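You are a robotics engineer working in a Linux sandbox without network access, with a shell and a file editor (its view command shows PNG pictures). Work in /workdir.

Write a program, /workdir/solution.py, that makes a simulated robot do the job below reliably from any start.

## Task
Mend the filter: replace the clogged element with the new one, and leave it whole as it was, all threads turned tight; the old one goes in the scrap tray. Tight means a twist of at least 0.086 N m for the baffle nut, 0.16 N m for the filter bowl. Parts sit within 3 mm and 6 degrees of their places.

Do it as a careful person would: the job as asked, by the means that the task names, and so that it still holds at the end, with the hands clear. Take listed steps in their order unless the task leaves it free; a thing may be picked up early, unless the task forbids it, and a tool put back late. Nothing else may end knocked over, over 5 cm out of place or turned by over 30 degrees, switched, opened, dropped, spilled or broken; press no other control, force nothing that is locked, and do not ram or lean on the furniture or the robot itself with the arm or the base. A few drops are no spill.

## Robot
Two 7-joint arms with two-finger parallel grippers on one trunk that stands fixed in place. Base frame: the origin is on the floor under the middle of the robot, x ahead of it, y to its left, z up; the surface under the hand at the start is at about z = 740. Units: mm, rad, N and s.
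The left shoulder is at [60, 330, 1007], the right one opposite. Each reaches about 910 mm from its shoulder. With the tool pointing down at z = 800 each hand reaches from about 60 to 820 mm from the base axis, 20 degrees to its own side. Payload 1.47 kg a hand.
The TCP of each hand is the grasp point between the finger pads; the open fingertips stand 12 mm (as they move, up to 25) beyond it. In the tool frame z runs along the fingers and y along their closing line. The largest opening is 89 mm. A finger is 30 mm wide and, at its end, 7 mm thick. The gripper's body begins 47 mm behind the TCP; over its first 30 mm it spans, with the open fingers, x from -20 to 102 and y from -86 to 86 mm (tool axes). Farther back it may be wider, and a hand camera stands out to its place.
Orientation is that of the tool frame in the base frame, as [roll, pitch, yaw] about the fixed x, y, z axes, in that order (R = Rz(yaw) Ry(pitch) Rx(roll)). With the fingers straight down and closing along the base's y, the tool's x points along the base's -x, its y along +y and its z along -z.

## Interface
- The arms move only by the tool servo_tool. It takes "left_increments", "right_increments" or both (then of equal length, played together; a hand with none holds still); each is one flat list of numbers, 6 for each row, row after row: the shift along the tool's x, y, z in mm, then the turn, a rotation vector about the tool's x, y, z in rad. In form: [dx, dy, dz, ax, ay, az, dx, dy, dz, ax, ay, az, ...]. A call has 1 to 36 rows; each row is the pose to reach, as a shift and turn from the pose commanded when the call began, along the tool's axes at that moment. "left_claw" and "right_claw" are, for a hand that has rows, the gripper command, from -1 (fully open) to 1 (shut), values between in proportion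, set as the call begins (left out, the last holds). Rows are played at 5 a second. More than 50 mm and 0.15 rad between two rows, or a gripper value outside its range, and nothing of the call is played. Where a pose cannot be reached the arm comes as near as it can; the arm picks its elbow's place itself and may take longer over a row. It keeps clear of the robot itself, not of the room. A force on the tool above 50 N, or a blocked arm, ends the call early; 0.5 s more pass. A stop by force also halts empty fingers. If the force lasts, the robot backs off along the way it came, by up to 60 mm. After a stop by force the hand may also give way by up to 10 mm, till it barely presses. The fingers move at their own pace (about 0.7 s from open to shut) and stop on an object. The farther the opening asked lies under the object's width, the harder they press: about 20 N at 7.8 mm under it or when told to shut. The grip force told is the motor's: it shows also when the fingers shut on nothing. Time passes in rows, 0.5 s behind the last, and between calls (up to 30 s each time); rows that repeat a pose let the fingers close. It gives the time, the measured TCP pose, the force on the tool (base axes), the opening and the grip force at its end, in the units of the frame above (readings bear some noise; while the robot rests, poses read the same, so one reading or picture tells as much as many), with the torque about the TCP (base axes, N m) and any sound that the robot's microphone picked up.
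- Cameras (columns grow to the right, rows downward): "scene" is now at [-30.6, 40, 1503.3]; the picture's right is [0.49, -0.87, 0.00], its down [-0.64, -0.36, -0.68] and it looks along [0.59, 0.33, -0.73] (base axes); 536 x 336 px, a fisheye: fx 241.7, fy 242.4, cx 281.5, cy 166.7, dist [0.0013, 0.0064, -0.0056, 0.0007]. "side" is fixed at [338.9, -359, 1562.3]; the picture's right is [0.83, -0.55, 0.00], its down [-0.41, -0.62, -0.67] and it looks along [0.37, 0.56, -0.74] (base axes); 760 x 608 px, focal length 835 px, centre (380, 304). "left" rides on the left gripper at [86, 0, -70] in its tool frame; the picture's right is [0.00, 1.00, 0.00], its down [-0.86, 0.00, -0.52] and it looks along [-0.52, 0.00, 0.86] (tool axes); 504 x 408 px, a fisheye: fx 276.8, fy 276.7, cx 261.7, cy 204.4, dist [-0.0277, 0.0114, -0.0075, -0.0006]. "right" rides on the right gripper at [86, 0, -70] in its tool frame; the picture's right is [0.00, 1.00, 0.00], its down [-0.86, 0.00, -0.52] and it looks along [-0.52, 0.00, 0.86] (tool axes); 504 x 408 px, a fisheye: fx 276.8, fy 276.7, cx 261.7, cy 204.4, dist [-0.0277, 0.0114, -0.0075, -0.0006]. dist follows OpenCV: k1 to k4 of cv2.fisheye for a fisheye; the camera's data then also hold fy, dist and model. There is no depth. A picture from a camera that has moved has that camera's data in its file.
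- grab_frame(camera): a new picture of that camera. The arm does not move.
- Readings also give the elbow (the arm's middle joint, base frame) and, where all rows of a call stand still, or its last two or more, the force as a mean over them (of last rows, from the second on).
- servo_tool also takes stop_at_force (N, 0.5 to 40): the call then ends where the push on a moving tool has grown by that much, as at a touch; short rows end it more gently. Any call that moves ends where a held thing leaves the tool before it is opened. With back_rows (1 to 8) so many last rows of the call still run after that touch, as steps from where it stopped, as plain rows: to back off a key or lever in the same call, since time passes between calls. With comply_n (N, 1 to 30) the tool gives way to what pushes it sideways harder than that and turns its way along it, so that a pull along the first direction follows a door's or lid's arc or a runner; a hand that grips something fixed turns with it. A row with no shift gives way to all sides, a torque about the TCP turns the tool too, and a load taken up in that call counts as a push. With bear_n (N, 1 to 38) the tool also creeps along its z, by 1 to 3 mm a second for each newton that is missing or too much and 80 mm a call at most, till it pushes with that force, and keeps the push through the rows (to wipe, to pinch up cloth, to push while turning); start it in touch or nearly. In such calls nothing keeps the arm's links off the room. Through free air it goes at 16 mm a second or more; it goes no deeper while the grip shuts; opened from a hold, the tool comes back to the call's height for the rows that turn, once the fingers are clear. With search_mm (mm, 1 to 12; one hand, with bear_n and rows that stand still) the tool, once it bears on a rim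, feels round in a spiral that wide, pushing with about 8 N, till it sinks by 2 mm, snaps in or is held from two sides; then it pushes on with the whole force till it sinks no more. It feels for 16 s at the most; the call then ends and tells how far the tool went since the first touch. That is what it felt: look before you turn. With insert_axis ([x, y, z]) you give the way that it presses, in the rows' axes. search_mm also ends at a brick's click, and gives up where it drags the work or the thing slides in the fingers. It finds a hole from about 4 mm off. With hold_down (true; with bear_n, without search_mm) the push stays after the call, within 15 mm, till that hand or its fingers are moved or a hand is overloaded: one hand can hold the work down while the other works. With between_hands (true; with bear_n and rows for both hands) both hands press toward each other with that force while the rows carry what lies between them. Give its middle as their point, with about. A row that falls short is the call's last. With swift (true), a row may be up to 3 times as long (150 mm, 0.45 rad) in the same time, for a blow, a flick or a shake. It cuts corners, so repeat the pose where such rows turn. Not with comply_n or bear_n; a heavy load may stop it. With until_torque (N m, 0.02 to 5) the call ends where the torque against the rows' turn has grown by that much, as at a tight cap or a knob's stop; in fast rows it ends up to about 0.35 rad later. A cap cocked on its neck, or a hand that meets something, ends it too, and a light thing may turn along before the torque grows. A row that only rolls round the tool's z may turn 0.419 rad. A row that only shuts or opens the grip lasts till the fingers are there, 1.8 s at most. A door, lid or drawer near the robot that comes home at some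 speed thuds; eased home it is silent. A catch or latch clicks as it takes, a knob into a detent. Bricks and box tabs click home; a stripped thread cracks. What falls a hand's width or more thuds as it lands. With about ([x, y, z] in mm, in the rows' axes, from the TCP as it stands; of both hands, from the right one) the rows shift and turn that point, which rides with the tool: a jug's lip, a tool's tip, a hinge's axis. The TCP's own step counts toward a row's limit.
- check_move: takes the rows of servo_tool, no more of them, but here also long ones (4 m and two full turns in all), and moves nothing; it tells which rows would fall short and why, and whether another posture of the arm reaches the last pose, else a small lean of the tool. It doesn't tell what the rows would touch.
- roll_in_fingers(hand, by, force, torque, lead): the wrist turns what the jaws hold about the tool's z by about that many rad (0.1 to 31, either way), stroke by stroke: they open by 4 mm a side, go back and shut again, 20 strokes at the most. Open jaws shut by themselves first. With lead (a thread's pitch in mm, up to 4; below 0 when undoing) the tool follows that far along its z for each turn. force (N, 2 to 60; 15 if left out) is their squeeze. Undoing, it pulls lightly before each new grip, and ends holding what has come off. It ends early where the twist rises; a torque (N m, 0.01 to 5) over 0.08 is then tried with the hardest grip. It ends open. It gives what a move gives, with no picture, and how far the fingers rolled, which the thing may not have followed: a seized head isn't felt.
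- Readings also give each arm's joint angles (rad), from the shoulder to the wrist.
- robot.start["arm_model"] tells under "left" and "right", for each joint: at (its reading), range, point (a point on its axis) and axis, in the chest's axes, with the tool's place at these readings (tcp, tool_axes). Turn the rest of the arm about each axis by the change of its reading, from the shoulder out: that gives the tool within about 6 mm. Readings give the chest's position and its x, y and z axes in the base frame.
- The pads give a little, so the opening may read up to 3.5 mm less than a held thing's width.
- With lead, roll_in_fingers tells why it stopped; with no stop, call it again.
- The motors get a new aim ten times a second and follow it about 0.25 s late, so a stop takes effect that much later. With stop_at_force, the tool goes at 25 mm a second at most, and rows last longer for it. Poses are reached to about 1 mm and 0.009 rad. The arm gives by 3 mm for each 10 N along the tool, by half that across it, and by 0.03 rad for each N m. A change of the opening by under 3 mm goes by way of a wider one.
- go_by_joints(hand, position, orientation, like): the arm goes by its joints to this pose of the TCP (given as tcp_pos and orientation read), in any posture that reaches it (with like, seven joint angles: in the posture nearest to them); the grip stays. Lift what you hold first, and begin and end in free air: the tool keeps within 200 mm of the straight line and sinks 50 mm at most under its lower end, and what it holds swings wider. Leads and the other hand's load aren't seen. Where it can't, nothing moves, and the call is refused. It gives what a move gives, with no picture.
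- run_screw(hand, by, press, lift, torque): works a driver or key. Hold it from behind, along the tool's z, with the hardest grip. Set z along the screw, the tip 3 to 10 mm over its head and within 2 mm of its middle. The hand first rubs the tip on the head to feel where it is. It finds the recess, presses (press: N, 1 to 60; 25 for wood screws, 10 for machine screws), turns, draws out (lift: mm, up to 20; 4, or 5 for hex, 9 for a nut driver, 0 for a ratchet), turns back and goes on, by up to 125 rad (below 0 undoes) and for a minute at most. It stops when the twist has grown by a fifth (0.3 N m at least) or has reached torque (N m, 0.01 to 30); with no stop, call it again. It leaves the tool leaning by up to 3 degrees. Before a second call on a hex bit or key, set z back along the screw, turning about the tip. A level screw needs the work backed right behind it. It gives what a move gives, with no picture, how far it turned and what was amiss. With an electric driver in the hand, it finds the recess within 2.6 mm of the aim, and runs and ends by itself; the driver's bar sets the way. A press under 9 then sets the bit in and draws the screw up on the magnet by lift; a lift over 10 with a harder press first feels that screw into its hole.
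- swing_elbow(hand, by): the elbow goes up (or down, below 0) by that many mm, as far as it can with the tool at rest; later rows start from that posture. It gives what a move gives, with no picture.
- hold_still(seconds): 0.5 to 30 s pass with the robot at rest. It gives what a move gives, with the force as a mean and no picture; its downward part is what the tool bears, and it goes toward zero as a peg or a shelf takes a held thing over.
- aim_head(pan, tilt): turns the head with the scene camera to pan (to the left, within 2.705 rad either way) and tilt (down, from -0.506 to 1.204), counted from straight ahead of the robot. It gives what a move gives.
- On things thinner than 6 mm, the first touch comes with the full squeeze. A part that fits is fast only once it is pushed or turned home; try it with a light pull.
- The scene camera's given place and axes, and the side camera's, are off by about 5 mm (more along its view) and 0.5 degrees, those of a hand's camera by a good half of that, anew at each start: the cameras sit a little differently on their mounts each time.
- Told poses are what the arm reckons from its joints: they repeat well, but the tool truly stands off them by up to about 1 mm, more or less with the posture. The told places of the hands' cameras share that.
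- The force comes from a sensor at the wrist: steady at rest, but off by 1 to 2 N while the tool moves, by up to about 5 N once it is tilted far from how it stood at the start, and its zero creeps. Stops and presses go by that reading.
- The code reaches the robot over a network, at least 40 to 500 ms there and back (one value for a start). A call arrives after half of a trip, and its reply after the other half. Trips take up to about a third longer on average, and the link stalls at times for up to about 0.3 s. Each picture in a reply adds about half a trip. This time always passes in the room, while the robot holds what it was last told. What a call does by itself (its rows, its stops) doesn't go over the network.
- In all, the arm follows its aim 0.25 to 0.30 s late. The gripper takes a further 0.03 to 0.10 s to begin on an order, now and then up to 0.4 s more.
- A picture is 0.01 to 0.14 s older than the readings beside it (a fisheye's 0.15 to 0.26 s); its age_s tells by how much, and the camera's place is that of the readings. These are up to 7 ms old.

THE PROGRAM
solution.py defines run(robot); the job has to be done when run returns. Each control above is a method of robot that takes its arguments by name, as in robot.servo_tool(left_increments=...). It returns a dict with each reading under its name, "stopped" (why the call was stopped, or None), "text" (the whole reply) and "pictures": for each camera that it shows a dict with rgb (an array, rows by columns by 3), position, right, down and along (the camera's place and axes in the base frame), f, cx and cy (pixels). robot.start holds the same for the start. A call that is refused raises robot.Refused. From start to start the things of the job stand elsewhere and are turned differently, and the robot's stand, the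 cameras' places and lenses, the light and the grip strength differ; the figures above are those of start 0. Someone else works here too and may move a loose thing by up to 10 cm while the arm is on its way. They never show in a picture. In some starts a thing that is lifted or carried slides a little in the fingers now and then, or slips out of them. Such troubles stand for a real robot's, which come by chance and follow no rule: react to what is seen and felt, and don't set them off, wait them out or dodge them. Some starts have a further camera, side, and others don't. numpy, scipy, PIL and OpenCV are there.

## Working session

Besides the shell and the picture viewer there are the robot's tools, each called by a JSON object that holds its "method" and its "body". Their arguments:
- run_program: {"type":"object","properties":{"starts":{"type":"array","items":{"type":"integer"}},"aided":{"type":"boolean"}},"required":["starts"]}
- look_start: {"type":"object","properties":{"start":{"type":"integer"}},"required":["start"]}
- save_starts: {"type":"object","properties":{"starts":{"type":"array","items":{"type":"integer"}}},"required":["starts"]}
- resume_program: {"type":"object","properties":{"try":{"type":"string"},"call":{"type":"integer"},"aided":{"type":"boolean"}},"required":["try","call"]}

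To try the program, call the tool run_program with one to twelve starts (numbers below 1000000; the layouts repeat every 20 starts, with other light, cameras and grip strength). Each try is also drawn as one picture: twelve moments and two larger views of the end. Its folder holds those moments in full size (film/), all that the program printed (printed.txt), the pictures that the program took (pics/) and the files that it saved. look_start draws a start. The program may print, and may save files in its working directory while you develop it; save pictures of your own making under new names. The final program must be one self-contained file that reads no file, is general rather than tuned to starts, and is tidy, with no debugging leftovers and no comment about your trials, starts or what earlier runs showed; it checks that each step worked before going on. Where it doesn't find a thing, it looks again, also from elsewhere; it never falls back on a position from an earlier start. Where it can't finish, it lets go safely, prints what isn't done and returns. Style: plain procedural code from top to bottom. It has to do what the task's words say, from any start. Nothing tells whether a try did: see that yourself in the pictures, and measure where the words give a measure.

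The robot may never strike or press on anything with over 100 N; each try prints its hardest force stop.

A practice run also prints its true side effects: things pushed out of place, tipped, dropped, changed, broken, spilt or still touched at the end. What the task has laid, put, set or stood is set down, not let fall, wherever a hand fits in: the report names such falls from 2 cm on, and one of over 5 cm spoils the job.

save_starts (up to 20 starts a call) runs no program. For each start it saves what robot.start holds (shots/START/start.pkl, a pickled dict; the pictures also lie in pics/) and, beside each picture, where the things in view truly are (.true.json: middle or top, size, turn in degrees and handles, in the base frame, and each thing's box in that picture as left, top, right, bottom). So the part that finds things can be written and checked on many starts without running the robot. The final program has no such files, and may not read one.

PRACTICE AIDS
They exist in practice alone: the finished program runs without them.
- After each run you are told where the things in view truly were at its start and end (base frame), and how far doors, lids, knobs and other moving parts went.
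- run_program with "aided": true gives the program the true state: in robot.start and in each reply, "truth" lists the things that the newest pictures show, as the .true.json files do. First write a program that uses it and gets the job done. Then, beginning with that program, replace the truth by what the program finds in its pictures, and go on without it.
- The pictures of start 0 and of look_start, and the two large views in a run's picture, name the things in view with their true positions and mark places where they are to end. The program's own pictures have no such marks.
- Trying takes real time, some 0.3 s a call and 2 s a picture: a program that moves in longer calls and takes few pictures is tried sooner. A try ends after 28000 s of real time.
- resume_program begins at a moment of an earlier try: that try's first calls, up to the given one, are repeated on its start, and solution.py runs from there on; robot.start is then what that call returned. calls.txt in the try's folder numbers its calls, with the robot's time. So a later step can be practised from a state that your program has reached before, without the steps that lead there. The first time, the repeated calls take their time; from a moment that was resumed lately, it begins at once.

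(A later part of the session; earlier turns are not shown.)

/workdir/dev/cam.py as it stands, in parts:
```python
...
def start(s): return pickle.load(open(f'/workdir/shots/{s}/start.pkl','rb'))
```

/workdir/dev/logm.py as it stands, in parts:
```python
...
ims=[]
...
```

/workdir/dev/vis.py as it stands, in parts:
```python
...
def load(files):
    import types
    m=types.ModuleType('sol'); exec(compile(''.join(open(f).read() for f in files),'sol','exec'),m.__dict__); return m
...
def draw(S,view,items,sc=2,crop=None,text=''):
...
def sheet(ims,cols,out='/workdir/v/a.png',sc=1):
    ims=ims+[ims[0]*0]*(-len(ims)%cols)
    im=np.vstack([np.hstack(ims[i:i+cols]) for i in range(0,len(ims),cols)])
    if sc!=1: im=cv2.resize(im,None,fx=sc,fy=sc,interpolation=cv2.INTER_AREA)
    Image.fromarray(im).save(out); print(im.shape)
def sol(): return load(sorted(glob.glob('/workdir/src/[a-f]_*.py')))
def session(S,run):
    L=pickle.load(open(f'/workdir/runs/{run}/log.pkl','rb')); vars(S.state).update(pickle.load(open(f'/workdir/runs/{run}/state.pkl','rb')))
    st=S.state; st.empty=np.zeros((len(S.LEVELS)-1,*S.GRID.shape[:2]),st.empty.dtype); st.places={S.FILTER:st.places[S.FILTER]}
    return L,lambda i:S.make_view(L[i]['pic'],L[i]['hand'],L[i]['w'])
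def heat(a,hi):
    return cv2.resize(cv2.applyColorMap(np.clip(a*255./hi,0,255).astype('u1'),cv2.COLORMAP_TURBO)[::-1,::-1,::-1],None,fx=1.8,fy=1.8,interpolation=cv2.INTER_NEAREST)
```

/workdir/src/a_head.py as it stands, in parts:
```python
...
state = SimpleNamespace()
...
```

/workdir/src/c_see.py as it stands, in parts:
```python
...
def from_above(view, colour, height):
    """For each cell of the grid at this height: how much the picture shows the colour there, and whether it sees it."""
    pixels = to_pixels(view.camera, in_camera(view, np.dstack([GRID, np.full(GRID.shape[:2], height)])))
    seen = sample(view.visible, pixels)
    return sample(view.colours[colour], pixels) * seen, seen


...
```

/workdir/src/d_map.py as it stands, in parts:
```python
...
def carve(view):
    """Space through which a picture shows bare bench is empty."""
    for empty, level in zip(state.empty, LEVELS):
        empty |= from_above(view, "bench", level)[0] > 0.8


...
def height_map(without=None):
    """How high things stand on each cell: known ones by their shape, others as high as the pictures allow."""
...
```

```bash
cd /workdir && cat src/e_handle.py src/f_job.py
```

```text
# ---------------------------------------------------------------- loose parts

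def usable_yaws(xy):
    return bearing(xy) + np.arange(0.3, 6.1, 0.2)


def opening_for(name, tilt=0):
    return (PARTS[name].width if tilt < 0.3 else 2 * PARTS[name].radius) + 15


def top_end(name):
    """The direction of a part's top; of an element, whichever end is higher."""
    up = state.places[name][1][:, 2]
    return -up if not PARTS[name].pitch and up[2] < 0 else up


def grip_pose(name, yaw, lean):
    """The hand pose for gripping a part where it rests."""
    part, middle = PARTS[name], state.places[name][0]
    across, _, along = tool_axes([0, 0, 0, yaw, lean]).T
    if top_end(name)[2] > 0.95:
        return np.r_[middle - part.hold * along + [0, 0, 12 * abs(np.sin(lean))], yaw, lean]
    floor = max(0, np.min((middle + LOOKS[name][0][1] @ state.places[name][1].T)[:, 2]))
    height = max(floor + 2.5 + fingertip(part.width) * np.cos(lean) + 15 * abs(np.sin(lean)), middle[2] + 8)
    depth = (height - middle[2] - 3 * across[2]) / -along[2]
    return np.r_[middle + 3 * across - depth * along, yaw, lean]


def plan_grip(name):
    """Grip a standing part upright if possible, and a fallen one so that raising the camera stands it up."""
    middle, up = state.places[name][0], top_end(name)
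    if up[2] > 0.95:
        choices = [(3 * abs(yaw - 1.3) + 60 * (lean != 0) + 100 * abs(lean), yaw, lean)
                   for yaw in usable_yaws(middle) for lean in (0, -0.15, -0.3, -0.45, 0.2, 0.4, 0.6)]
    else:
        heading = np.arctan2(-up[1], -up[0])
        yaws = usable_yaws(middle) if up[2] < -0.95 else wrapped(heading + np.array([0, np.pi]), bearing(middle) + 0.1)
        choices = []
        for yaw, lean in product(yaws, (-0.45, -0.35, -0.2, 0, 0.2, 0.4, 0.6)):
            rights = up[2] < -0.95 or name == NEW or np.cos(yaw - heading) > 0
            choices.append((60 * abs(lean + 0.35) if rights and name != OLD else 60 + 60 * abs(lean), yaw, lean))
    options = [(cost + 80 * state.missed.count((round(yaw, 1), lean)), grip_pose(name, yaw, lean))
               for cost, yaw, lean in choices]
    return choose_pose(options, opening_for(name, np.arccos(up[2])), name)


def close_on(name):
    """Shut the fingers and tell from their opening whether they have the part."""
    part = PARTS[name]
    if part.width - 6 < set_fingers(0) < 2 * part.radius + 3:
        state.held = name
        state.places.pop(name, None)
    return state.held == name


def release(room=14):
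    state.held = None
    set_fingers(state.now["left_width"] + room)


def pick_up(name):
    """Lift a loose part. Gives the lean of the hand at which it is upright."""
    state.missed = []
    if name not in state.places:
        set_fingers(WIDE_OPEN)
        find(name, state.lost_at)
    for _ in range(10):
        pose = plan_grip(name)
        travel(pose)
        set_fingers(opening_for(name, np.arccos(top_end(name)[2])))
        if not still_there(name):
            continue
        glide(at_height(pose, max(under_part(name, 0)[1] + 42, pose[2] + 45)), 20)
        if not still_there(name):
            continue
        pose = grip_pose(name, *pose[3:])
        middle, up = state.places[name][0], top_end(name) @ tool_axes(pose)
        glide(at_height(pose, here()[2] - 5))
        bumped = glide(pose, 3, stop_at_force=3) and here()[2] > pose[2] + 3
        if not bumped and close_on(name):
            state.in_hand = (middle - here()[:3]) @ tool_axes(pose) * [1, 0, 1]
            rise()
            lean = wrapped(np.arctan2(up[0], -up[2]), -2.4)
            return wrapped(lean, -0.7) % np.pi if name == NEW and lean < -0.7 else lean
        state.missed.append((round(pose[3], 1), pose[4]))
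        set_fingers(max(state.now["left_width"] + 4, opening_for(name)))
        rise()
        find(name, middle[:2])
    raise Stuck(f"the {name} could not be gripped")


def stand_height(name, lean, tilt):
    """The height of the TCP at which the held part, tilted like this, or a fingertip meets the bench."""
    part = PARTS[name]
    foot = -np.min(LOOKS[name][0][1] @ turned([0, tilt, 0])[2]) - (tool_axes([0, 0, 0, 0, lean]) @ state.in_hand)[2]
    return max(foot, fingertip(part.width) * np.cos(lean) + 15 * abs(np.sin(lean)))


def set_down(name, pose):
    """Lower the held part till it stands, let go and rise. Tells whether it got down."""
    glide(at_height(pose, pose[2] + 45), 15)
    touch = feel_down(pose, 8)
    if touch is None or touch > 16:
        rise()
        return False
    spot = here()[:3] + tool_axes(pose) @ state.in_hand
    release()
    rise()
    state.lost_at = spot[:2]
    return True


def park(name, upright_lean=0.0):
    """Stand the held part on a free piece of bench, turned as far upright as the hand can lean."""
    lean = 0.0 if upright_lean < -0.8 else float(np.clip(upright_lean, -0.45, 1.15))
    height = stand_height(name, lean, upright_lean - lean)
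    centre, shoulder = state.places[FILTER][0][:2], state.arm["point"][0, :2]
    taken = np.zeros(GRID.shape[:2], bool)
    for _ in range(6):
        room = ndimage.distance_transform_edt(state.empty[0] & (height_map() == 0) & ~taken) * CELL
        cost = (1.5 * np.maximum(0, 70 - room) + 0.15 * np.linalg.norm(GRID - centre, axis=2)
                + 0.4 * np.maximum(0, np.abs(np.linalg.norm(GRID - shoulder, axis=2) - 510) - 100)
                + 0.2 * np.maximum(0, GRID[..., 1] - shoulder[1] + 180) + np.maximum(0, centre[1] - 60 - GRID[..., 1])
                + 1000 * (room < PARTS[name].radius + 12))
        dips = cost == ndimage.minimum_filter(cost, 9)
        spots = GRID[dips][np.argsort(cost[dips])[:8]]
        pose = choose_pose([(cost[cell_of(xy)] + 3 * abs(yaw - 1.8), np.r_[xy, height + 1, yaw, lean])
                            for xy in spots for yaw in usable_yaws(xy)], state.now["left_width"] + 15, name)
        travel(pose * [1, 1, 1, 1, lean < 0.3])
        shown, seen = from_above(look(), "bench", 2)
        spot = np.linalg.norm(GRID - pose[:2], axis=2) < PARTS[name].radius
        if np.sum((seen - shown)[spot] > 0.7) < 0.15 * spot.sum():
            travel(pose)
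            if set_down(name, pose):
                if abs(lean) < 0.5 and lean == upright_lean:
                    state.places[name] = np.r_[state.lost_at, PARTS[name].height / 2], np.eye(3)
                    still_there(name)
                return
        taken |= spot
    raise Stuck(f"there is no free place for the {name}")


def fetch(name):
    """Get a loose part into the upright hand, by way of the bench if it has fallen over or is hard to get at."""
    for _ in range(7):
        upright_lean = pick_up(name)
        if abs(upright_lean) < 0.02 and abs(here()[4]) < 0.05 and abs(state.now["left_width"] - PARTS[name].width) < 3:
            return
        park(name, upright_lean)
    raise Stuck(f"the {name} could not be stood up")


def in_tray():
    return OLD in state.places and under_block(state.places[TRAY], 48, 48)[cell_of(state.places[OLD][0])]


def scrap(name, upright_lean=0.0):
    """Set the held part down in the scrap tray, and see where it stands."""
    for _ in range(6):
        middle, axes = state.places[TRAY]
        options = [(np.hypot(x, y) + 3 * abs(yaw - 1.3) + 200 * abs(lean),
                    np.r_[(middle + axes @ [x, y, 0])[:2], TRAY_FLOOR + 1 + stand_height(name, lean, upright_lean - lean),
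                          yaw, lean])
                   for x, y, lean in product((-20, 0, 20), (-20, 0, 20), (0, -0.2, -0.4)) for yaw in usable_yaws(middle)]
        pose = choose_pose(options, state.now["left_width"] + 15, name)
        travel(pose)
        if not still_there(TRAY):
            continue
        glide(at_height(pose, pose[2] + 45), 15)
        if still_there(TRAY) and set_down(name, pose):
            state.places[name] = np.r_[state.lost_at, TRAY_FLOOR + PARTS[name].height / 2], np.eye(3)
            still_there(name)
            return
    raise Stuck(f"the {name} could not be set down in the tray")


# ---------------------------------------------------------------- work on the filter

def on_axis(height, turn=0.0):
    """The upright hand pose on the filter's axis, this far into the wrist's stroke."""
    centre = state.places[FILTER][0]
    return np.r_[centre[:2], height, bearing(centre) + STROKE_START + turn, 0]


def home_height(name):
    """The height of the TCP when it holds the part in its place on the filter."""
    part = PARTS[name]
    return part.seat + part.height / 2 + part.hold


def whole_stroke(name):
    return [on_axis(home_height(name), turn) for turn in np.linspace(0, STROKE, 7)]


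def feel_top(name):
    """Touch the part on the filter from above. Gives how far it stands proud of its place, or None if it is off."""
    part = PARTS[name]
    width = 0 if part.pitch else 14  # an element is touched on both sides of the stud
    pose = on_axis(part.seat + part.height + fingertip(width))
    travel(at_height(pose, pose[2] + 30), then=whole_stroke(name) if part.pitch else ())
    set_fingers(width)
    proud = feel_down(pose, 5)
    glide(at_height(pose, here()[2] + 12))
    return proud


def holds_fast(height):
    """Pull lightly on the held part. If a thread holds it, go back to this height."""
    pose = here()
    fast = glide(at_height(pose, height + 5), 1.2, stop_at_force=4)
    if fast:
        glide(at_height(pose, height))
    return fast


def regrip(name, height, turn):
    """Open the fingers, turn the wrist to this point of its stroke, and grip again."""
    state.held = None
    pose = on_axis(height, turn)
    roll(pose[3] - here()[3], wait=4, width=opening_for(name))
    glide(pose)
    if not close_on(name):
        raise Slipped(f"the {name} is no longer on the filter")


def lift_off(name, proud):
    """Grip the topmost part on the filter, undo its thread if it has one, and lift it clear."""
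    part, height = PARTS[name], home_height(name) + max(0, proud)
    set_fingers(opening_for(name) + 6)
    glide(on_axis(height), 4, stop_at_force=4)
    if not close_on(name):
        raise Slipped(f"the fingers found no hold on the {name}")
    state.in_hand = np.array([0, 0, part.hold])
    if part.pitch:
        roll(0.2, step=0.04)
        for _ in range(int(part.turns * 2 * np.pi / STROKE) + 5):
            angle = on_axis(0, STROKE)[3] - here()[3]
            lead = part.pitch * angle / (2 * np.pi)
            roll(angle, lead)
            height += lead
            if not holds_fast(height):
                break
            regrip(name, height, 0)
        else:
            raise Stuck(f"the {name} does not come undone")
    if glide(at_height(here(), CARRY), 5, stop_at_force=12):
        raise Stuck(f"the {name} is caught on the filter")


def tighten(name, zero):
    """Turn on in small steps till the part's torque is reached, the stroke is used up, or it turns freely."""
    for count in range(14):
        torque = state.now["left_moment"][2] - zero
        if torque >= PARTS[name].tight:
            return True
        if here()[3] < on_axis(0, -0.25)[3] or (count > 2 and torque < 0.04):
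            break
        roll(-0.05, step=0.03)
    return False


def screw_on(name):
    """Start the held part on its thread and turn it home. Tells whether it came tight."""
    part = PARTS[name]
    travel(on_axis(CARRY, STROKE), then=whole_stroke(name)[::-1])
    zero, turns_left, caught = state.now["left_moment"][2], part.turns, False
    if feel_down(on_axis(home_height(name) + part.pitch * part.turns, STROKE), 5) is None:
        return False
    play(np.zeros((3, 6)), bear_n=4, search_mm=4)
    while turns_left > -2:
        start, height = here()[3], here()[2]
        angle = on_axis(0)[3] - start
        stopped = roll(angle, part.pitch * angle / (2 * np.pi), 0.41 if turns_left > 1.3 else 0.15, until_torque=0.07)
        turns = (start - here()[3]) / (2 * np.pi)
        turns_left -= turns
        if stopped and tighten(name, zero):
            return True
        if not caught and not holds_fast(height - part.pitch * turns):
            return False
        caught = True
        regrip(name, home_height(name) + part.pitch * max(0, turns_left), STROKE)
    return False


def slide_on(name):
    """Lower the held element over the stud onto its seat. Tells whether it got over the stud."""
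    pose = on_axis(home_height(name))
    travel(pose)
    proud = feel_down(pose, 2.5)
    for _ in range(2):
        if proud is None or proud < 1.5:
            break
        play(np.zeros((3, 6)), bear_n=4, search_mm=4)
        proud = measured()[0][2] - pose[2]
    return proud is None or proud < 25


def recover(mishap):
    """After a slip: open the hand, rise, and let the part come to rest."""
    print(f"Trying again: {mishap}.")
    state.held, state.lost_at = None, here()[:2]
    set_fingers(WIDE_OPEN)
    rise()
    note(state.robot.hold_still(seconds=4))


# ---------------------------------------------------------------- the job

def survey():
    """Find the filter, true up the hand camera on it, feel the bench's height, and find the loose things."""
    clear_right_arm()
    views = []
    for xy in ((470, 60), (560, 20), (400, 200), (560, 250), (400, -120)):
        views.append(look_from(np.array(xy), 330, 0.9))
        spots = likely_spots(FILTER, views[-1:], 1, 6)
        guesses = [guess for xy in spots for shift in (0, 20) for guess in resting_places(FILTER, xy + [shift, 0])]
        place, share = best_fit(FILTER, guesses, views[-1:], PERCH)
        if share > 0.5:
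            break
    else:
        raise Stuck("the filter is nowhere to be seen")
    centre = place[0][:2]
    views += [look_from(centre + [20, 170], 290, 0.8), look_from(centre + [40, -30], 290, 2.0)]
    for view in views:
        carve(view)
    for height, turn in ((250, 3.6), (CARRY, 5.9), (CARRY, 4.2), (CARRY, 2.7), (CARRY, STROKE_START)):
        travel(np.r_[centre, height, bearing(centre) + turn, 0])
        views.append(look())
    place, share = fit(FILTER, (np.r_[centre, 0], place[1]), views, SLIDE + MOUNT, (10, 8, 6, 4, *FINE))
    if share < 0.5:
        raise Stuck("the filter could not be located exactly")
    state.places[FILTER] = place
    proud = feel_top(BOWL)
    if proud is None:
        raise Stuck("the filter bowl is not where it was seen")
    state.origin = state.origin + [0, 0, proud]
    state.aim = measured()
    state.places[FILTER] = fit(FILTER, place, views, SLIDE + MOUNT, (8, 5, *FINE))[0]
    state.empty[:] = False
    for view in views:
        carve(view)
    glide(at_height(here(), CARRY + 20), width=WIDE_OPEN)
    for name in (TRAY, NEW):
        if not identify(name, views[:-4]):
            find(name, centre + [0, 100])


def take_off(name, put=park):
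    """Take a part off the filter, if it is on, and put it down. Tells whether it was put down by hand."""
    for _ in range(4):
        proud = feel_top(name)
        if proud is None:
            return False
        try:
            lift_off(name, proud)
            put(name)
            return True
        except Slipped as mishap:
            recover(mishap)
    raise Stuck(f"the {name} could not be taken off")


def remove(name):
    if not take_off(name):
        set_fingers(WIDE_OPEN)
        find(name, state.lost_at)


def discard(name):
    done = take_off(name, scrap)
    for _ in range(4):
        if done and in_tray():
            return
        try:
            scrap(name, pick_up(name))
            done = True
        except Slipped as mishap:
            recover(mishap)
    raise Stuck(f"the {name} is not in the scrap tray")


def install(name):
    """Put a loose part in its place on the filter, and make sure by touch that it is all the way down."""
    for _ in range(5):
        try:
            fetch(name)
            if screw_on(name) if PARTS[name].pitch else slide_on(name):
                release()
                proud = feel_top(name)
                if proud is not None and abs(proud) < 2:
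                    return
            else:
                park(name)
                continue
        except Slipped as mishap:
            recover(mishap)
        take_off(name)
    raise Stuck(f"the {name} does not go into its place")


def withdraw():
    """Set down or let go of whatever is held, and take the hand clear."""
    if state.held:
        feel_down(at_height(here(), 30), 5)
        release()
    rise()
    glide(at_height(here(), CARRY + 80), width=WIDE_OPEN)


def run(robot):
    vars(state).update(
        robot=robot, now=robot.start, chest=np.array(robot.start["chest position"]),
        arm={key: np.array(value) for key, value in robot.start["arm_model"]["left"].items()},
        origin=np.array([0, 0, 740.0]), mount=np.zeros(6), bench=None, held=None, places={},
        empty=np.zeros((len(LEVELS) - 1, *GRID.shape[:2]), bool))
    state.aim = measured()
    state.lost_at = here()[:2]
    steps = [(remove, BOWL), (remove, NUT), (discard, OLD), (install, NEW), (install, NUT), (install, BOWL)]
    try:
        survey()
        while steps:
            action, name = steps[0]
            action(name)
            steps.pop(0)
        print("The filter is mended.")
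    except (Stuck, Slipped, robot.Refused) as reason:
        print(f"Stopped: {reason}. Not done:", ", ".join(f"{action.__name__} the {name}" for action, name in steps))
    try:
        withdraw()
    except (Stuck, Slipped, robot.Refused) as reason:
        print(f"The hand could not be taken clear: {reason}.")
```

```bash
cd /workdir && cat dev/wrap.py dev/vis.py dev/lg.sh; ls runs | tail -30; ls shots | tr '\n' ' '
```

```text
# ======== dev wrapper
import sys as _sys, pickle as _pk, traceback as _tb
_LOG=[]; _T={}; _depth=[0]; _EV=[]; _mx={'out':0,'F':0}
def _r(x):
    if isinstance(x,np.ndarray): return np.round(x,2).tolist() if x.size<8 else '..'
    if isinstance(x,(float,np.floating)): return round(float(x),2)
    if isinstance(x,tuple): return tuple(_r(y) for y in x)
    if isinstance(x,list): return '[%d]'%len(x)
    if callable(x): return x.__name__
    return x
def _trace(n):
    f=globals()[n]
    def g(*a,**k):
        print(' '*_depth[0]+'>',n,*[_r(x) for x in a]); _depth[0]+=1
        try: v=f(*a,**k)
        finally: _depth[0]-=1
        if v is not None: print(' '*_depth[0]+'<',n,_r(v),(_r(tilt_of(v[0])) if n=='best_fit' and v[0] else ''))
        if n in('find','recover'): _EV.append('%s(%s)'%(n,str(a[0])[:22]))
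        if n=='feel_top': _EV.append('%s'%_r(v))
        if n=='still_there' and not v: _EV.append('moved(%s)'%a[0][:7])
        if n=='tighten' and v: _EV.append('M%.2f'%(state.now['left_moment'][2]-a[1]))
        if n in('screw_on','slide_on','set_down','close_on') and not v: _EV.append('FAIL '+n)
        return v
    g.__name__=n; globals()[n]=g
for _n in 'survey remove discard install take_off lift_off screw_on slide_on tighten feel_top feel_down holds_fast recover fetch park scrap set_down pick_up plan_grip close_on find identify still_there best_fit travel withdraw'.split(): _trace(_n)
class _Robot:
    def __init__(s,r): s.r=r; s.start=r.start; s.Refused=r.Refused; s.n=0
    def __getattr__(s,name):
        def call(**k):
            if '_hook' in globals(): _hook(s,name,k)
            r=getattr(s.r,name)(**k); s.n+=1
            for t in r.get('truth',[]):
                if 'centre' in t: _T[t['name']]=t
            ind=' '*_depth[0]
            if name=='grab_frame':
                _LOG.append(dict(tag='%d'%s.n,pic=r['pictures']['left'],hand=here(),w=state.now['left_width'],truth=dict(_T),mount=state.mount,origin=state.origin,places=dict(state.places)))
                print(ind+'#%d PIC %d'%(s.n,len(_LOG)-1),[(n[:3],[int(x) for x in t['centre']],t['tilt']) for n,t in _T.items() if n in LOOKS]); return r
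            q=np.array(r['left_joint angles']); P,A,_,_=arm_chain(q); out=[int((P[1]-135*A[1])[1]),int((P[3]+145*A[3])[1]+25),int((P[5]+100*A[5])[1])]
            if s.n>8: _mx['out']=max(_mx['out'],*out)
            _mx['F']=max(_mx['F'],round(float(np.linalg.norm(r['left_contact_force']))))
            p=np.array(r['left_tcp_pos']); R=Rotation.from_euler('xyz',r['left_orientation']).as_matrix(); ih=''
            if state.held in _T: ih='IN %s %s'%(np.round((np.array(_T[state.held]['centre'])-p)@R).astype(int),_T[state.held]['tilt'])
            print(ind+'#%d'%s.n,name[:5],{a[:9]:_r(b) for a,b in k.items() if a not in('hand','position','orientation')},'t',r['time'],_r(p-state.origin),'y%.2f'%np.arctan2(-R[0,1],R[1,1]),'F',r['left_contact_force'],'M',r['left_moment'][2],'w',r['left_width'],'q',np.round(q[[0,1,6]],1),out,ih,(r['stopped'] or '')[11:75])
            x=[l for l in r['text'].split('\n') if not l.startswith(('time','left','right','chest','head','stopped','hardest','stops so'))]
            if x: print(ind+'  X',x); _EV.extend(l[:40] for l in x if 'leant' in l or 'heard' in l)
            return r
        return call
_run=run
def run(robot):
    so=_sys.stdout; _sys.stdout=open('log.txt','w'); rb=_Robot(robot)
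    try: _run(rb); '_after' in globals() and _after()
    except Exception: _tb.print_exc(file=_sys.stdout); _EV.append('EXC '+_tb.format_exc()[-200:])
    finally:
        _pk.dump(_LOG,open('log.pkl','wb')); _pk.dump({k:v for k,v in vars(state).items() if k not in('robot','now')},open('state.pkl','wb')); _sys.stdout.close(); _sys.stdout=so
    print([l.strip()[:150] for l in open('log.txt') if l.startswith(('The ','Stopped'))],'calls',rb.n,'pics',len(_LOG),_mx,' '.join(_EV))
import sys,glob,pickle,time,importlib.util
import numpy as np, cv2
from PIL import Image
np.set_printoptions(precision=2,suppress=True,linewidth=200)
def load(files):
    import types
    m=types.ModuleType('sol'); exec(compile(''.join(open(f).read() for f in files),'sol','exec'),m.__dict__); return m
def hand(e):
    p,R=e['pose']; return np.r_[p-[0,0,740],np.arctan2(-R[0,1],R[1,1]),np.arctan2(R[2,0],-R[2,2])]
def draw(S,view,items,sc=2,crop=None,text=''):
    im=cv2.resize((255*(view.camera['rgb']/255.)**.8).astype('u1'),None,fx=sc,fy=sc,interpolation=cv2.INTER_CUBIC); c=None
    for name,(m,a) in items:
        for col,cs in S.LOOKS[name]:
            P,n=S.outline(view,m+cs@a.T); px=(S.to_pixels(view.camera,S.in_camera(view,P))+.5)*sc-.5
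            if c is None: c=px.mean(0)
            for p in px: cv2.circle(im,tuple(np.round(p*16).astype(int).tolist()),16,(0,255,0),-1,cv2.LINE_AA,4)
    cs,_=cv2.findContours(cv2.resize(view.visible,None,fx=sc,fy=sc).astype('u1'),cv2.RETR_LIST,cv2.CHAIN_APPROX_NONE); cv2.drawContours(im,cs,-1,(255,0,255),1)
    if crop: im=cv2.getRectSubPix(im,(crop,crop),tuple(map(float,c)))
    cv2.putText(im,text,(3,14),0,.45,(255,255,0),1)
    return im
def sheet(ims,cols,out='/workdir/v/a.png',sc=1):
    ims=ims+[ims[0]*0]*(-len(ims)%cols)
    im=np.vstack([np.hstack(ims[i:i+cols]) for i in range(0,len(ims),cols)])
    if sc!=1: im=cv2.resize(im,None,fx=sc,fy=sc,interpolation=cv2.INTER_AREA)
    Image.fromarray(im).save(out); print(im.shape)
def sol(): return load(sorted(glob.glob('/workdir/src/[a-f]_*.py')))
def session(S,run):
    L=pickle.load(open(f'/workdir/runs/{run}/log.pkl','rb')); vars(S.state).update(pickle.load(open(f'/workdir/runs/{run}/state.pkl','rb')))
    st=S.state; st.empty=np.zeros((len(S.LEVELS)-1,*S.GRID.shape[:2]),st.empty.dtype); st.places={S.FILTER:st.places[S.FILTER]}
    return L,lambda i:S.make_view(L[i]['pic'],L[i]['hand'],L[i]['w'])
def heat(a,hi):
    return cv2.resize(cv2.applyColorMap(np.clip(a*255./hi,0,255).astype('u1'),cv2.COLORMAP_TURBO)[::-1,::-1,::-1],None,fx=1.8,fy=1.8,interpolation=cv2.INTER_NEAREST)
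awk -v a="$2" -v b="$3" '{ if (match($0,/^ *#[0-9]+/)) {s=substr($0,RSTART,RLENGTH); gsub(/[ #]/,"",s); n=s+0} if (n>=a && n<=b) print }' /workdir/runs/$1/log.txt | grep -v "> travel" | sed "s/'left_incr': '\[\([0-9]*\)\]'/\1/; s/servo //; s/(left hand): //; s/the force on the tool changed.*/TOUCH/; s/, / /g; s/^ *//; s/'//g; s/stop_at_f/sf/; s/left_claw/claw/" | cut -c1-${4:-170}
002_start0
003_start0
004_start0
005_start0
006_start1
006_start3
006_start6
006_start7
007_start16
008_start10
008_start12
008_start13
008_start15
008_start16
008_start2
008_start4
008_start5
008_start6
008_start7
008_start8
008_start9
009_start12
010_start0
011_start11
011_start13
011_start14
011_start16
011_start2
0 1 10 11 12 13 14 15 16 17 18 19 2 3 4 5 6 7 8 9 
```

```bash
cd /workdir && cat dev/logm.py; ls dev v; nproc; cat > dev/t_m.py <<'E'
import sys; sys.path.insert(0,'dev')
from vis import *
S=sol(); ims=[]
for run in sys.argv[1:]:
    L,V=session(S,run)
    for i in range(4): ims.append(draw(S,V(i),[],sc=1,text=f'{run} {i}'))
sheet(ims,4,sc=.8)
E
python3 dev/t_m.py 011_start2 011_start16 011_start13
```

```text
import sys,pickle,numpy as np
from PIL import Image, ImageDraw
# logm.py out cols scale tagprefix(|sep) logs...
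out,cols,sc,tags=sys.argv[1],int(sys.argv[2]),float(sys.argv[3]),sys.argv[4].split('|')
ims=[]
for f in sys.argv[5:]:
    for i,e in enumerate(pickle.load(open(f+'/log.pkl','rb'))):
        if any(e['tag'].startswith(t) or t==str(i) for t in tags):
            im=Image.fromarray(e['pic']['rgb']); im=im.resize((int(im.width*sc),int(im.height*sc)),Image.LANCZOS)
            ImageDraw.Draw(im).text((2,2),f.split('/')[-1]+' %d '%i+e['tag'],fill=(255,255,0)); ims.append(im)
w=max(i.width for i in ims);h=max(i.height for i in ims)
M=Image.new('RGB',(w*cols,h*((len(ims)+cols-1)//cols)))
for k,i in enumerate(ims): M.paste(i,(k%cols*w,k//cols*h))
M.save(out); print(M.size,len(ims))
dev:
build.sh
cam.py
e1.py
e2.py
e3.py
e4.py
e5.py
e6.py
e7.py
e8.py
kin.py
lg.sh
lib0.py
lib1.py
logm.py
mont.py
mounts.pkl
t_find.py
vis.py
wrap.py

v:
a.png
all_left0.png
all_left1.png
all_right0.png
all_right1.png
all_scene0.png
all_scene1.png
side0.png
2
(979, 1613, 3)
```

View /workdir/v/a.png

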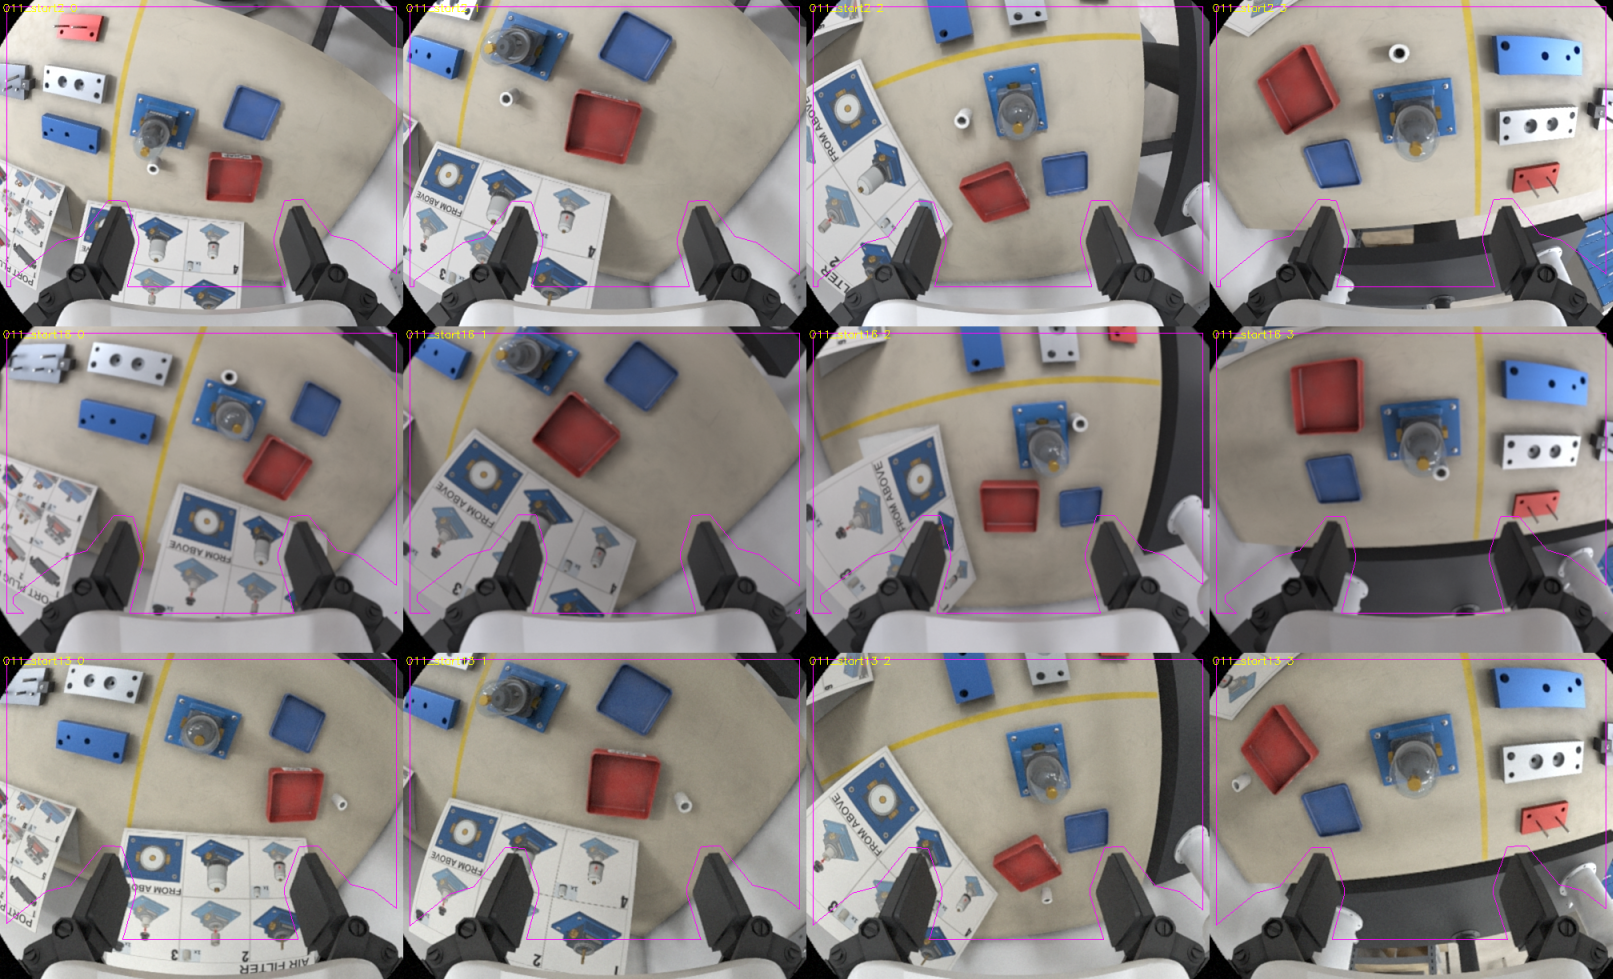

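```bash
cd /workdir && cat > dev/t_m.py <<'E'
import sys; sys.path.insert(0,'dev')
from vis import *
from scipy import ndimage
S=sol(); ims=[]
for run in sys.argv[1:]:
    L,V=session(S,run); vs=[V(i) for i in range(8)]
    sh,se=np.sum([S.from_above(v,'bench',0) for v in vs],axis=0)
    for v in vs: S.carve(v)
    h0=S.height_map(); S.state.empty[:]=False
    for v in vs:
        b=v.colours['bench']; lab,n=ndimage.label(b*v.visible>0.8); big=np.bincount(lab.ravel())>1500; big[0]=False
        v.colours['bench']=b*big[lab]; S.carve(v)
    ims+=[heat(sh/(se+.5),1),heat(h0,200),heat(S.height_map(),200)]
    print(run,S.state.places[S.FILTER][0],np.arctan2(S.state.places[S.FILTER][1][1,0],S.state.places[S.FILTER][1][0,0]))
sheet(ims,6,sc=.62)
E
python3 dev/t_m.py 011_start2 011_start16 011_start13 011_start11 011_start14 010_start0
```

```text
011_start2 [548.34  -9.53   0.  ] 0.0002451185543642905
011_start16 [448.12  90.23   0.  ] 0.0011353954620403623
011_start13 [447.68  39.63   0.  ] -0.0018626630442503502
011_start11 [648.2   89.84   0.  ] -6.317603927556954e-05
011_start14 [597.41  -9.4    0.  ] -0.00386664634886065
010_start0 [547.73  40.65   0.  ] 0.0007318683488106467
(720, 1741, 3)
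```

View /workdir/v/a.png

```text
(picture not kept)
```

```bash
cd /workdir; ls shots/2/pics runs/011_start2 runs/011_start2/film; cat dev/cam.py; grep -n "leant" runs/011_start2/log.txt | head -3; python3 - <<'E'
from PIL import Image
import glob
ims=[Image.open(glob.glob(f'shots/{s}/pics/*scene.png')[0]).resize((804,504),Image.LANCZOS) for s in (2,13,14,11)]
M=Image.new('RGB',(1608,1008))
for k,i in enumerate(ims): M.paste(i,(k%2*804,k//2*504))
M.save('v/a.png')
E
```

```text
runs/011_start2:
calls.txt
film
film.png
log.pkl
log.txt
pics
printed.txt
solution.py
state.pkl

runs/011_start2/film:
00_0s.png
01_24s.png
02_43s.png
03_69s.png
04_93s.png
05_123s.png
06_146s.png
07_188s.png
08_238s.png
09_297s.png
10_351s.png
11_428s.png

shots/2/pics:
000_left.json
000_left.png
000_left.true.json
000_right.json
000_right.png
000_right.true.json
000_scene.json
000_scene.png
000_scene.true.json
000_side.json
000_side.png
000_side.true.json
import numpy as np, cv2, pickle
from PIL import Image
def proj(c,P):
    d=np.asarray(P,float)-c['position']; x=d@c['right'];y=d@c['down'];z=d@c['along']
    if 'dist' not in c: return np.stack([c['cx']+c['f']*x/z,c['cy']+c['f']*y/z],-1)
    r=np.hypot(x,y)+1e-9; t=np.arctan2(r,z); k=c['dist']; t2=np.minimum(t,1.3)**2
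    s=t*(1+t2*(k[0]+t2*(k[1]+t2*(k[2]+t2*k[3]))))/r
    return np.stack([c['cx']+c['f']*x*s,c['cy']+c['fy']*y*s],-1)
def rect(c,x0,x1,y0,y1,z,res):
    X,Y=np.meshgrid(np.arange(x0,x1,res),np.arange(y0,y1,res),indexing='ij')
    uv=proj(c,np.stack([X,Y,X*0+z],-1)).astype('f4')
    return cv2.remap(c['rgb'],uv[...,0],uv[...,1],cv2.INTER_CUBIC)
def start(s): return pickle.load(open(f'/workdir/shots/{s}/start.pkl','rb'))
396:      X ['the left wrist leant on something, up to 17 N']
```

View /workdir/v/a.png

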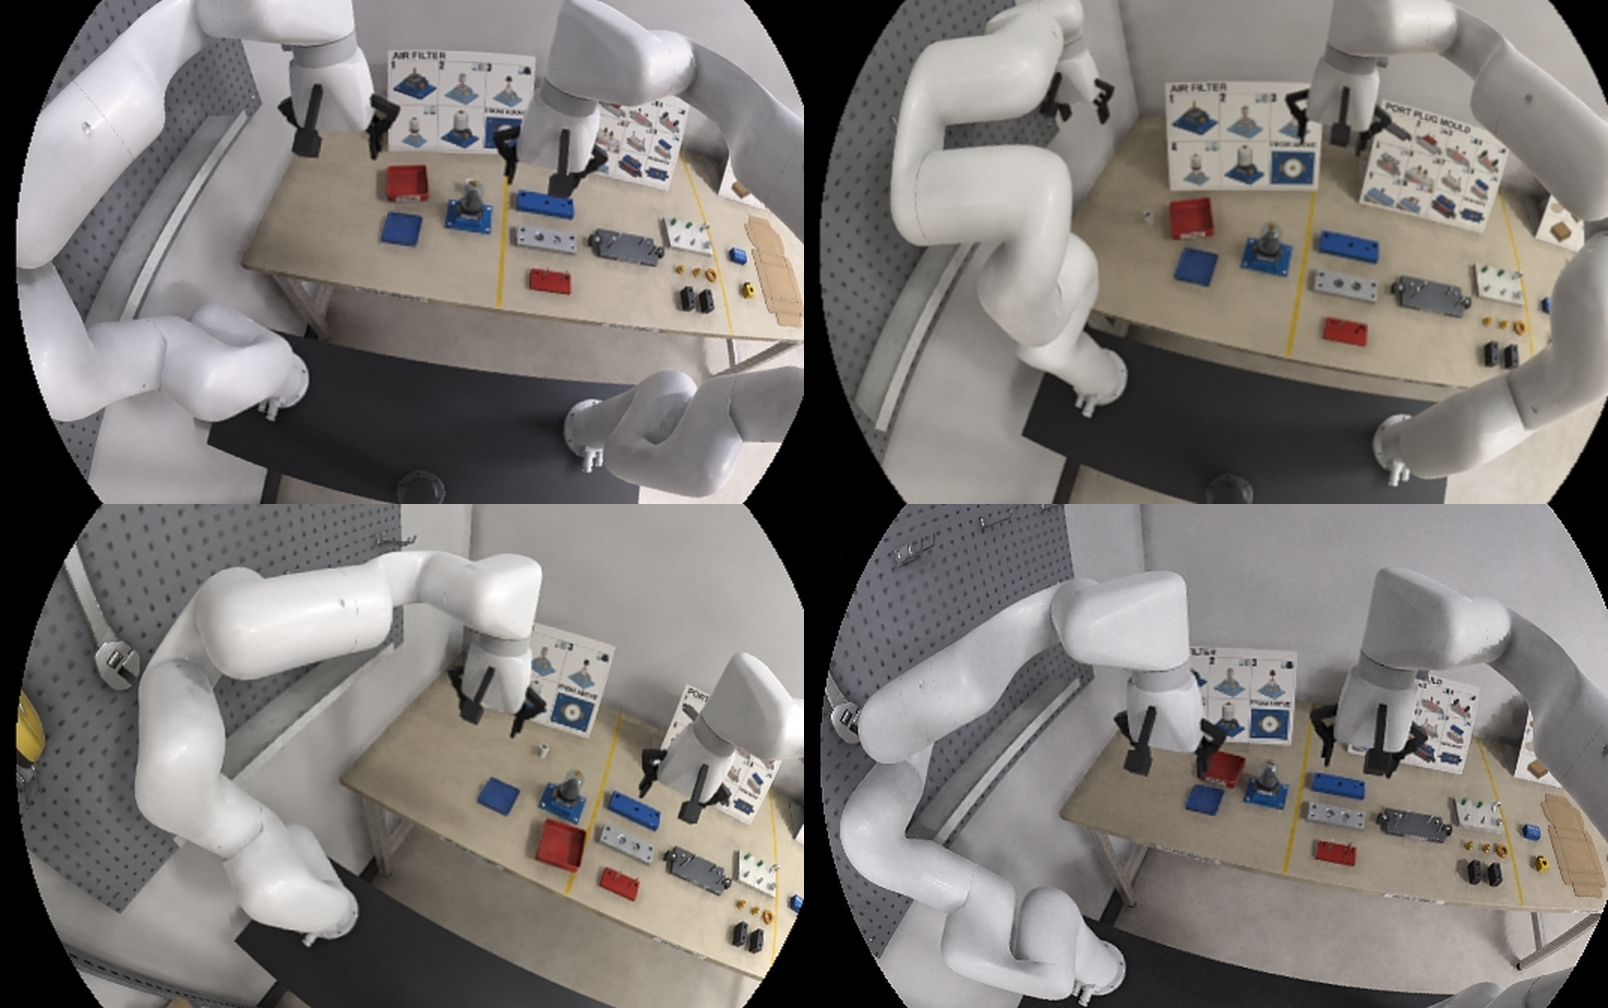

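```bash
cd /workdir && sed -n 388,397p runs/011_start2/log.txt | cut -c1-220; grep -n "plan_grip" runs/011_start13/log.txt | head -4; python3 - <<'E'
import sys; sys.path.insert(0,'dev')
from cam import *
import json
def ray(c,u,v):
    K=np.array([[c['f'],0,c['cx']],[0,c['fy'],c['cy']],[0,0,1]])
    p=cv2.fisheye.undistortPoints(np.array([[[u,v]]],float),K,np.array(c['dist']))[0,0]
    return p[0]*np.array(c['right'])+p[1]*np.array(c['down'])+np.array(c['along'])
A=[];b=[]
for s,fy,off,pts in((2,-10,(0,0),[(244,114),(129,312)]),(14,-10,(0,504),[(392,645),(238,778)]),(13,40,(804,0),[(975,245),(879,425)]),(11,90,(804,504),[(1083,679),(938,835)])):
    c=start(s)['pictures']['scene']
    for u,v in pts:
        d=ray(c,(u-off[0])/1.5,(v-off[1])/1.5); o=np.array(c['position'])-[0,fy,0]
        print(s,o,d[1]/d[2]); A.append([1,-d[1]/d[2]]); b.append(o[1]-o[2]*d[1]/d[2])
print(np.linalg.lstsq(np.array(A),np.array(b),rcond=None)[:2])
for s in range(20):
    T={}
    for cam in('scene','left','right','side'):
        try: j=json.load(open(f'shots/{s}/pics/000_{cam}.true.json'))
        except: continue
        for t in (j if isinstance(j,list) else j['things']):
            if 'centre' in t: T[t['name']]=np.array(t['centre'][:2])
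    f=T['filter bowl']; print(s,f.round(),[(T[n]-f).round().tolist() for n in('new element','scrap tray') if n in T])
E
```

```text
   > plan_grip new element
   < plan_grip [303.33, 343.79, 30.69, 4.74, -0.35] 
   > travel [303.33, 343.79, 30.69, 4.74, -0.35]
    #191 servo {'left_incr': '[54]'} t 417.9 [516.4, 223.9, 169.69] y2.65 F [0.0, -0.4, -0.5] M 0.01 w 39.3 q [ 1.3  0.3 -0.5] [299, 387, 309]  
    #192 go_by {'like': '[7]'} t 419.1 [516.6, 223.6, 169.89] y2.66 F [0.2, -0.2, -0.3] M 0.02 w 39.3 q [ 1.4  0.4 -0.5] [302, 380, 307]  
    #193 servo {'left_incr': '[54]'} t 421.9 [410.5, 284.7, 170.49] y-2.59 F [0.1, -0.5, -0.3] M 0.01 w 39.3 q [1.9 0.5 0.2] [374, 360, 380]  
    #194 go_by {'like': '[7]'} t 423.2 [409.9, 283.9, 170.79] y-2.59 F [0.0, 0.0, -0.5] M 0.03 w 39.3 q [1.8 0.6 0.1] [364, 323, 371]  
    #195 servo {'left_incr': '[54]'} t 425.7 [334.1, 325.7, 170.29] y-1.85 F [0.3, -0.1, -0.4] M 0.01 w 39.3 q [1.9 0.9 0.4] [373, 252, 408]  row 8 (left hand): the arm was blocked; the commanded pose is no
      X ['the left wrist leant on something, up to 17 N']
Stopped: stopped in row 8 (left hand): the arm was blocked; the commanded pose is now the measured one. Not done: install the new element, install the baffle nut, install the filter bowl
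325:   > plan_grip new element
326:   < plan_grip [484.79, 363.38, 39.0, 1.38, 0.0] 
379:   > plan_grip baffle nut
380:   < plan_grip [331.74, 20.23, 30.5, 1.25, 0.0] 
2 [ -32.3   22.  1488.9] -1.1424589262842475
2 [ -32.3   22.  1488.9] -1.1396976929109321
14 [ -33.    52.1 1501.7] -0.9985194885554893
14 [ -33.    52.1 1501.7] -0.9985283964086142
13 [ -31.5  -22.6 1490.9] -1.1425196333214223
13 [ -31.5  -22.6 1490.9] -1.2056512272596522
11 [ -19.7  -66.9 1509.5] -1.2420056258011873
11 [ -19.7  -66.9 1509.5] -1.2798025375412811
(array([ 465.08009474, 1087.85514787]), array([1293.51371696]))
0 [548.  40.] [[9.0, 95.0], [143.0, 161.0]]
1 [548. -10.] [[-83.0, 65.0]]
2 [548. -10.] [[92.0, 9.0]]
3 [548. -10.] [[-102.0, -26.0], [61.0, 190.0]]
4 [548. -10.] [[-82.0, -11.0]]
5 [548. -10.] [[121.0, 48.0]]
6 [498.  40.] [[-100.0, 12.0], [87.0, 170.0]]
7 [498. -10.] [[-122.0, 32.0], [96.0, 168.0]]
8 [498.  40.] [[113.0, 34.0], [72.0, 172.0]]
9 [498. -10.] [[-109.0, -13.0], [110.0, 139.0]]
10 [498.  90.] [[-61.0, 73.0], [115.0, 107.0]]
11 [648.  90.] [[90.0, 3.0]]
12 [648.  90.] [[-73.0, 278.0]]
13 [448.  40.] [[36.0, 324.0], [62.0, 213.0]]
14 [598. -10.] [[136.0, 109.0], [-131.0, -36.0]]
15 [448.  90.] [[-92.0, 261.0], [53.0, 191.0]]
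16 [448.  90.] [[-60.0, -23.0], [73.0, 133.0]]
17 [648.  90.] [[-95.0, 27.0]]
18 [548. -10.] [[-115.0, 62.0], [55.0, 216.0]]
19 [548.  40.] [[109.0, 16.0], [72.0, 190.0]]
```

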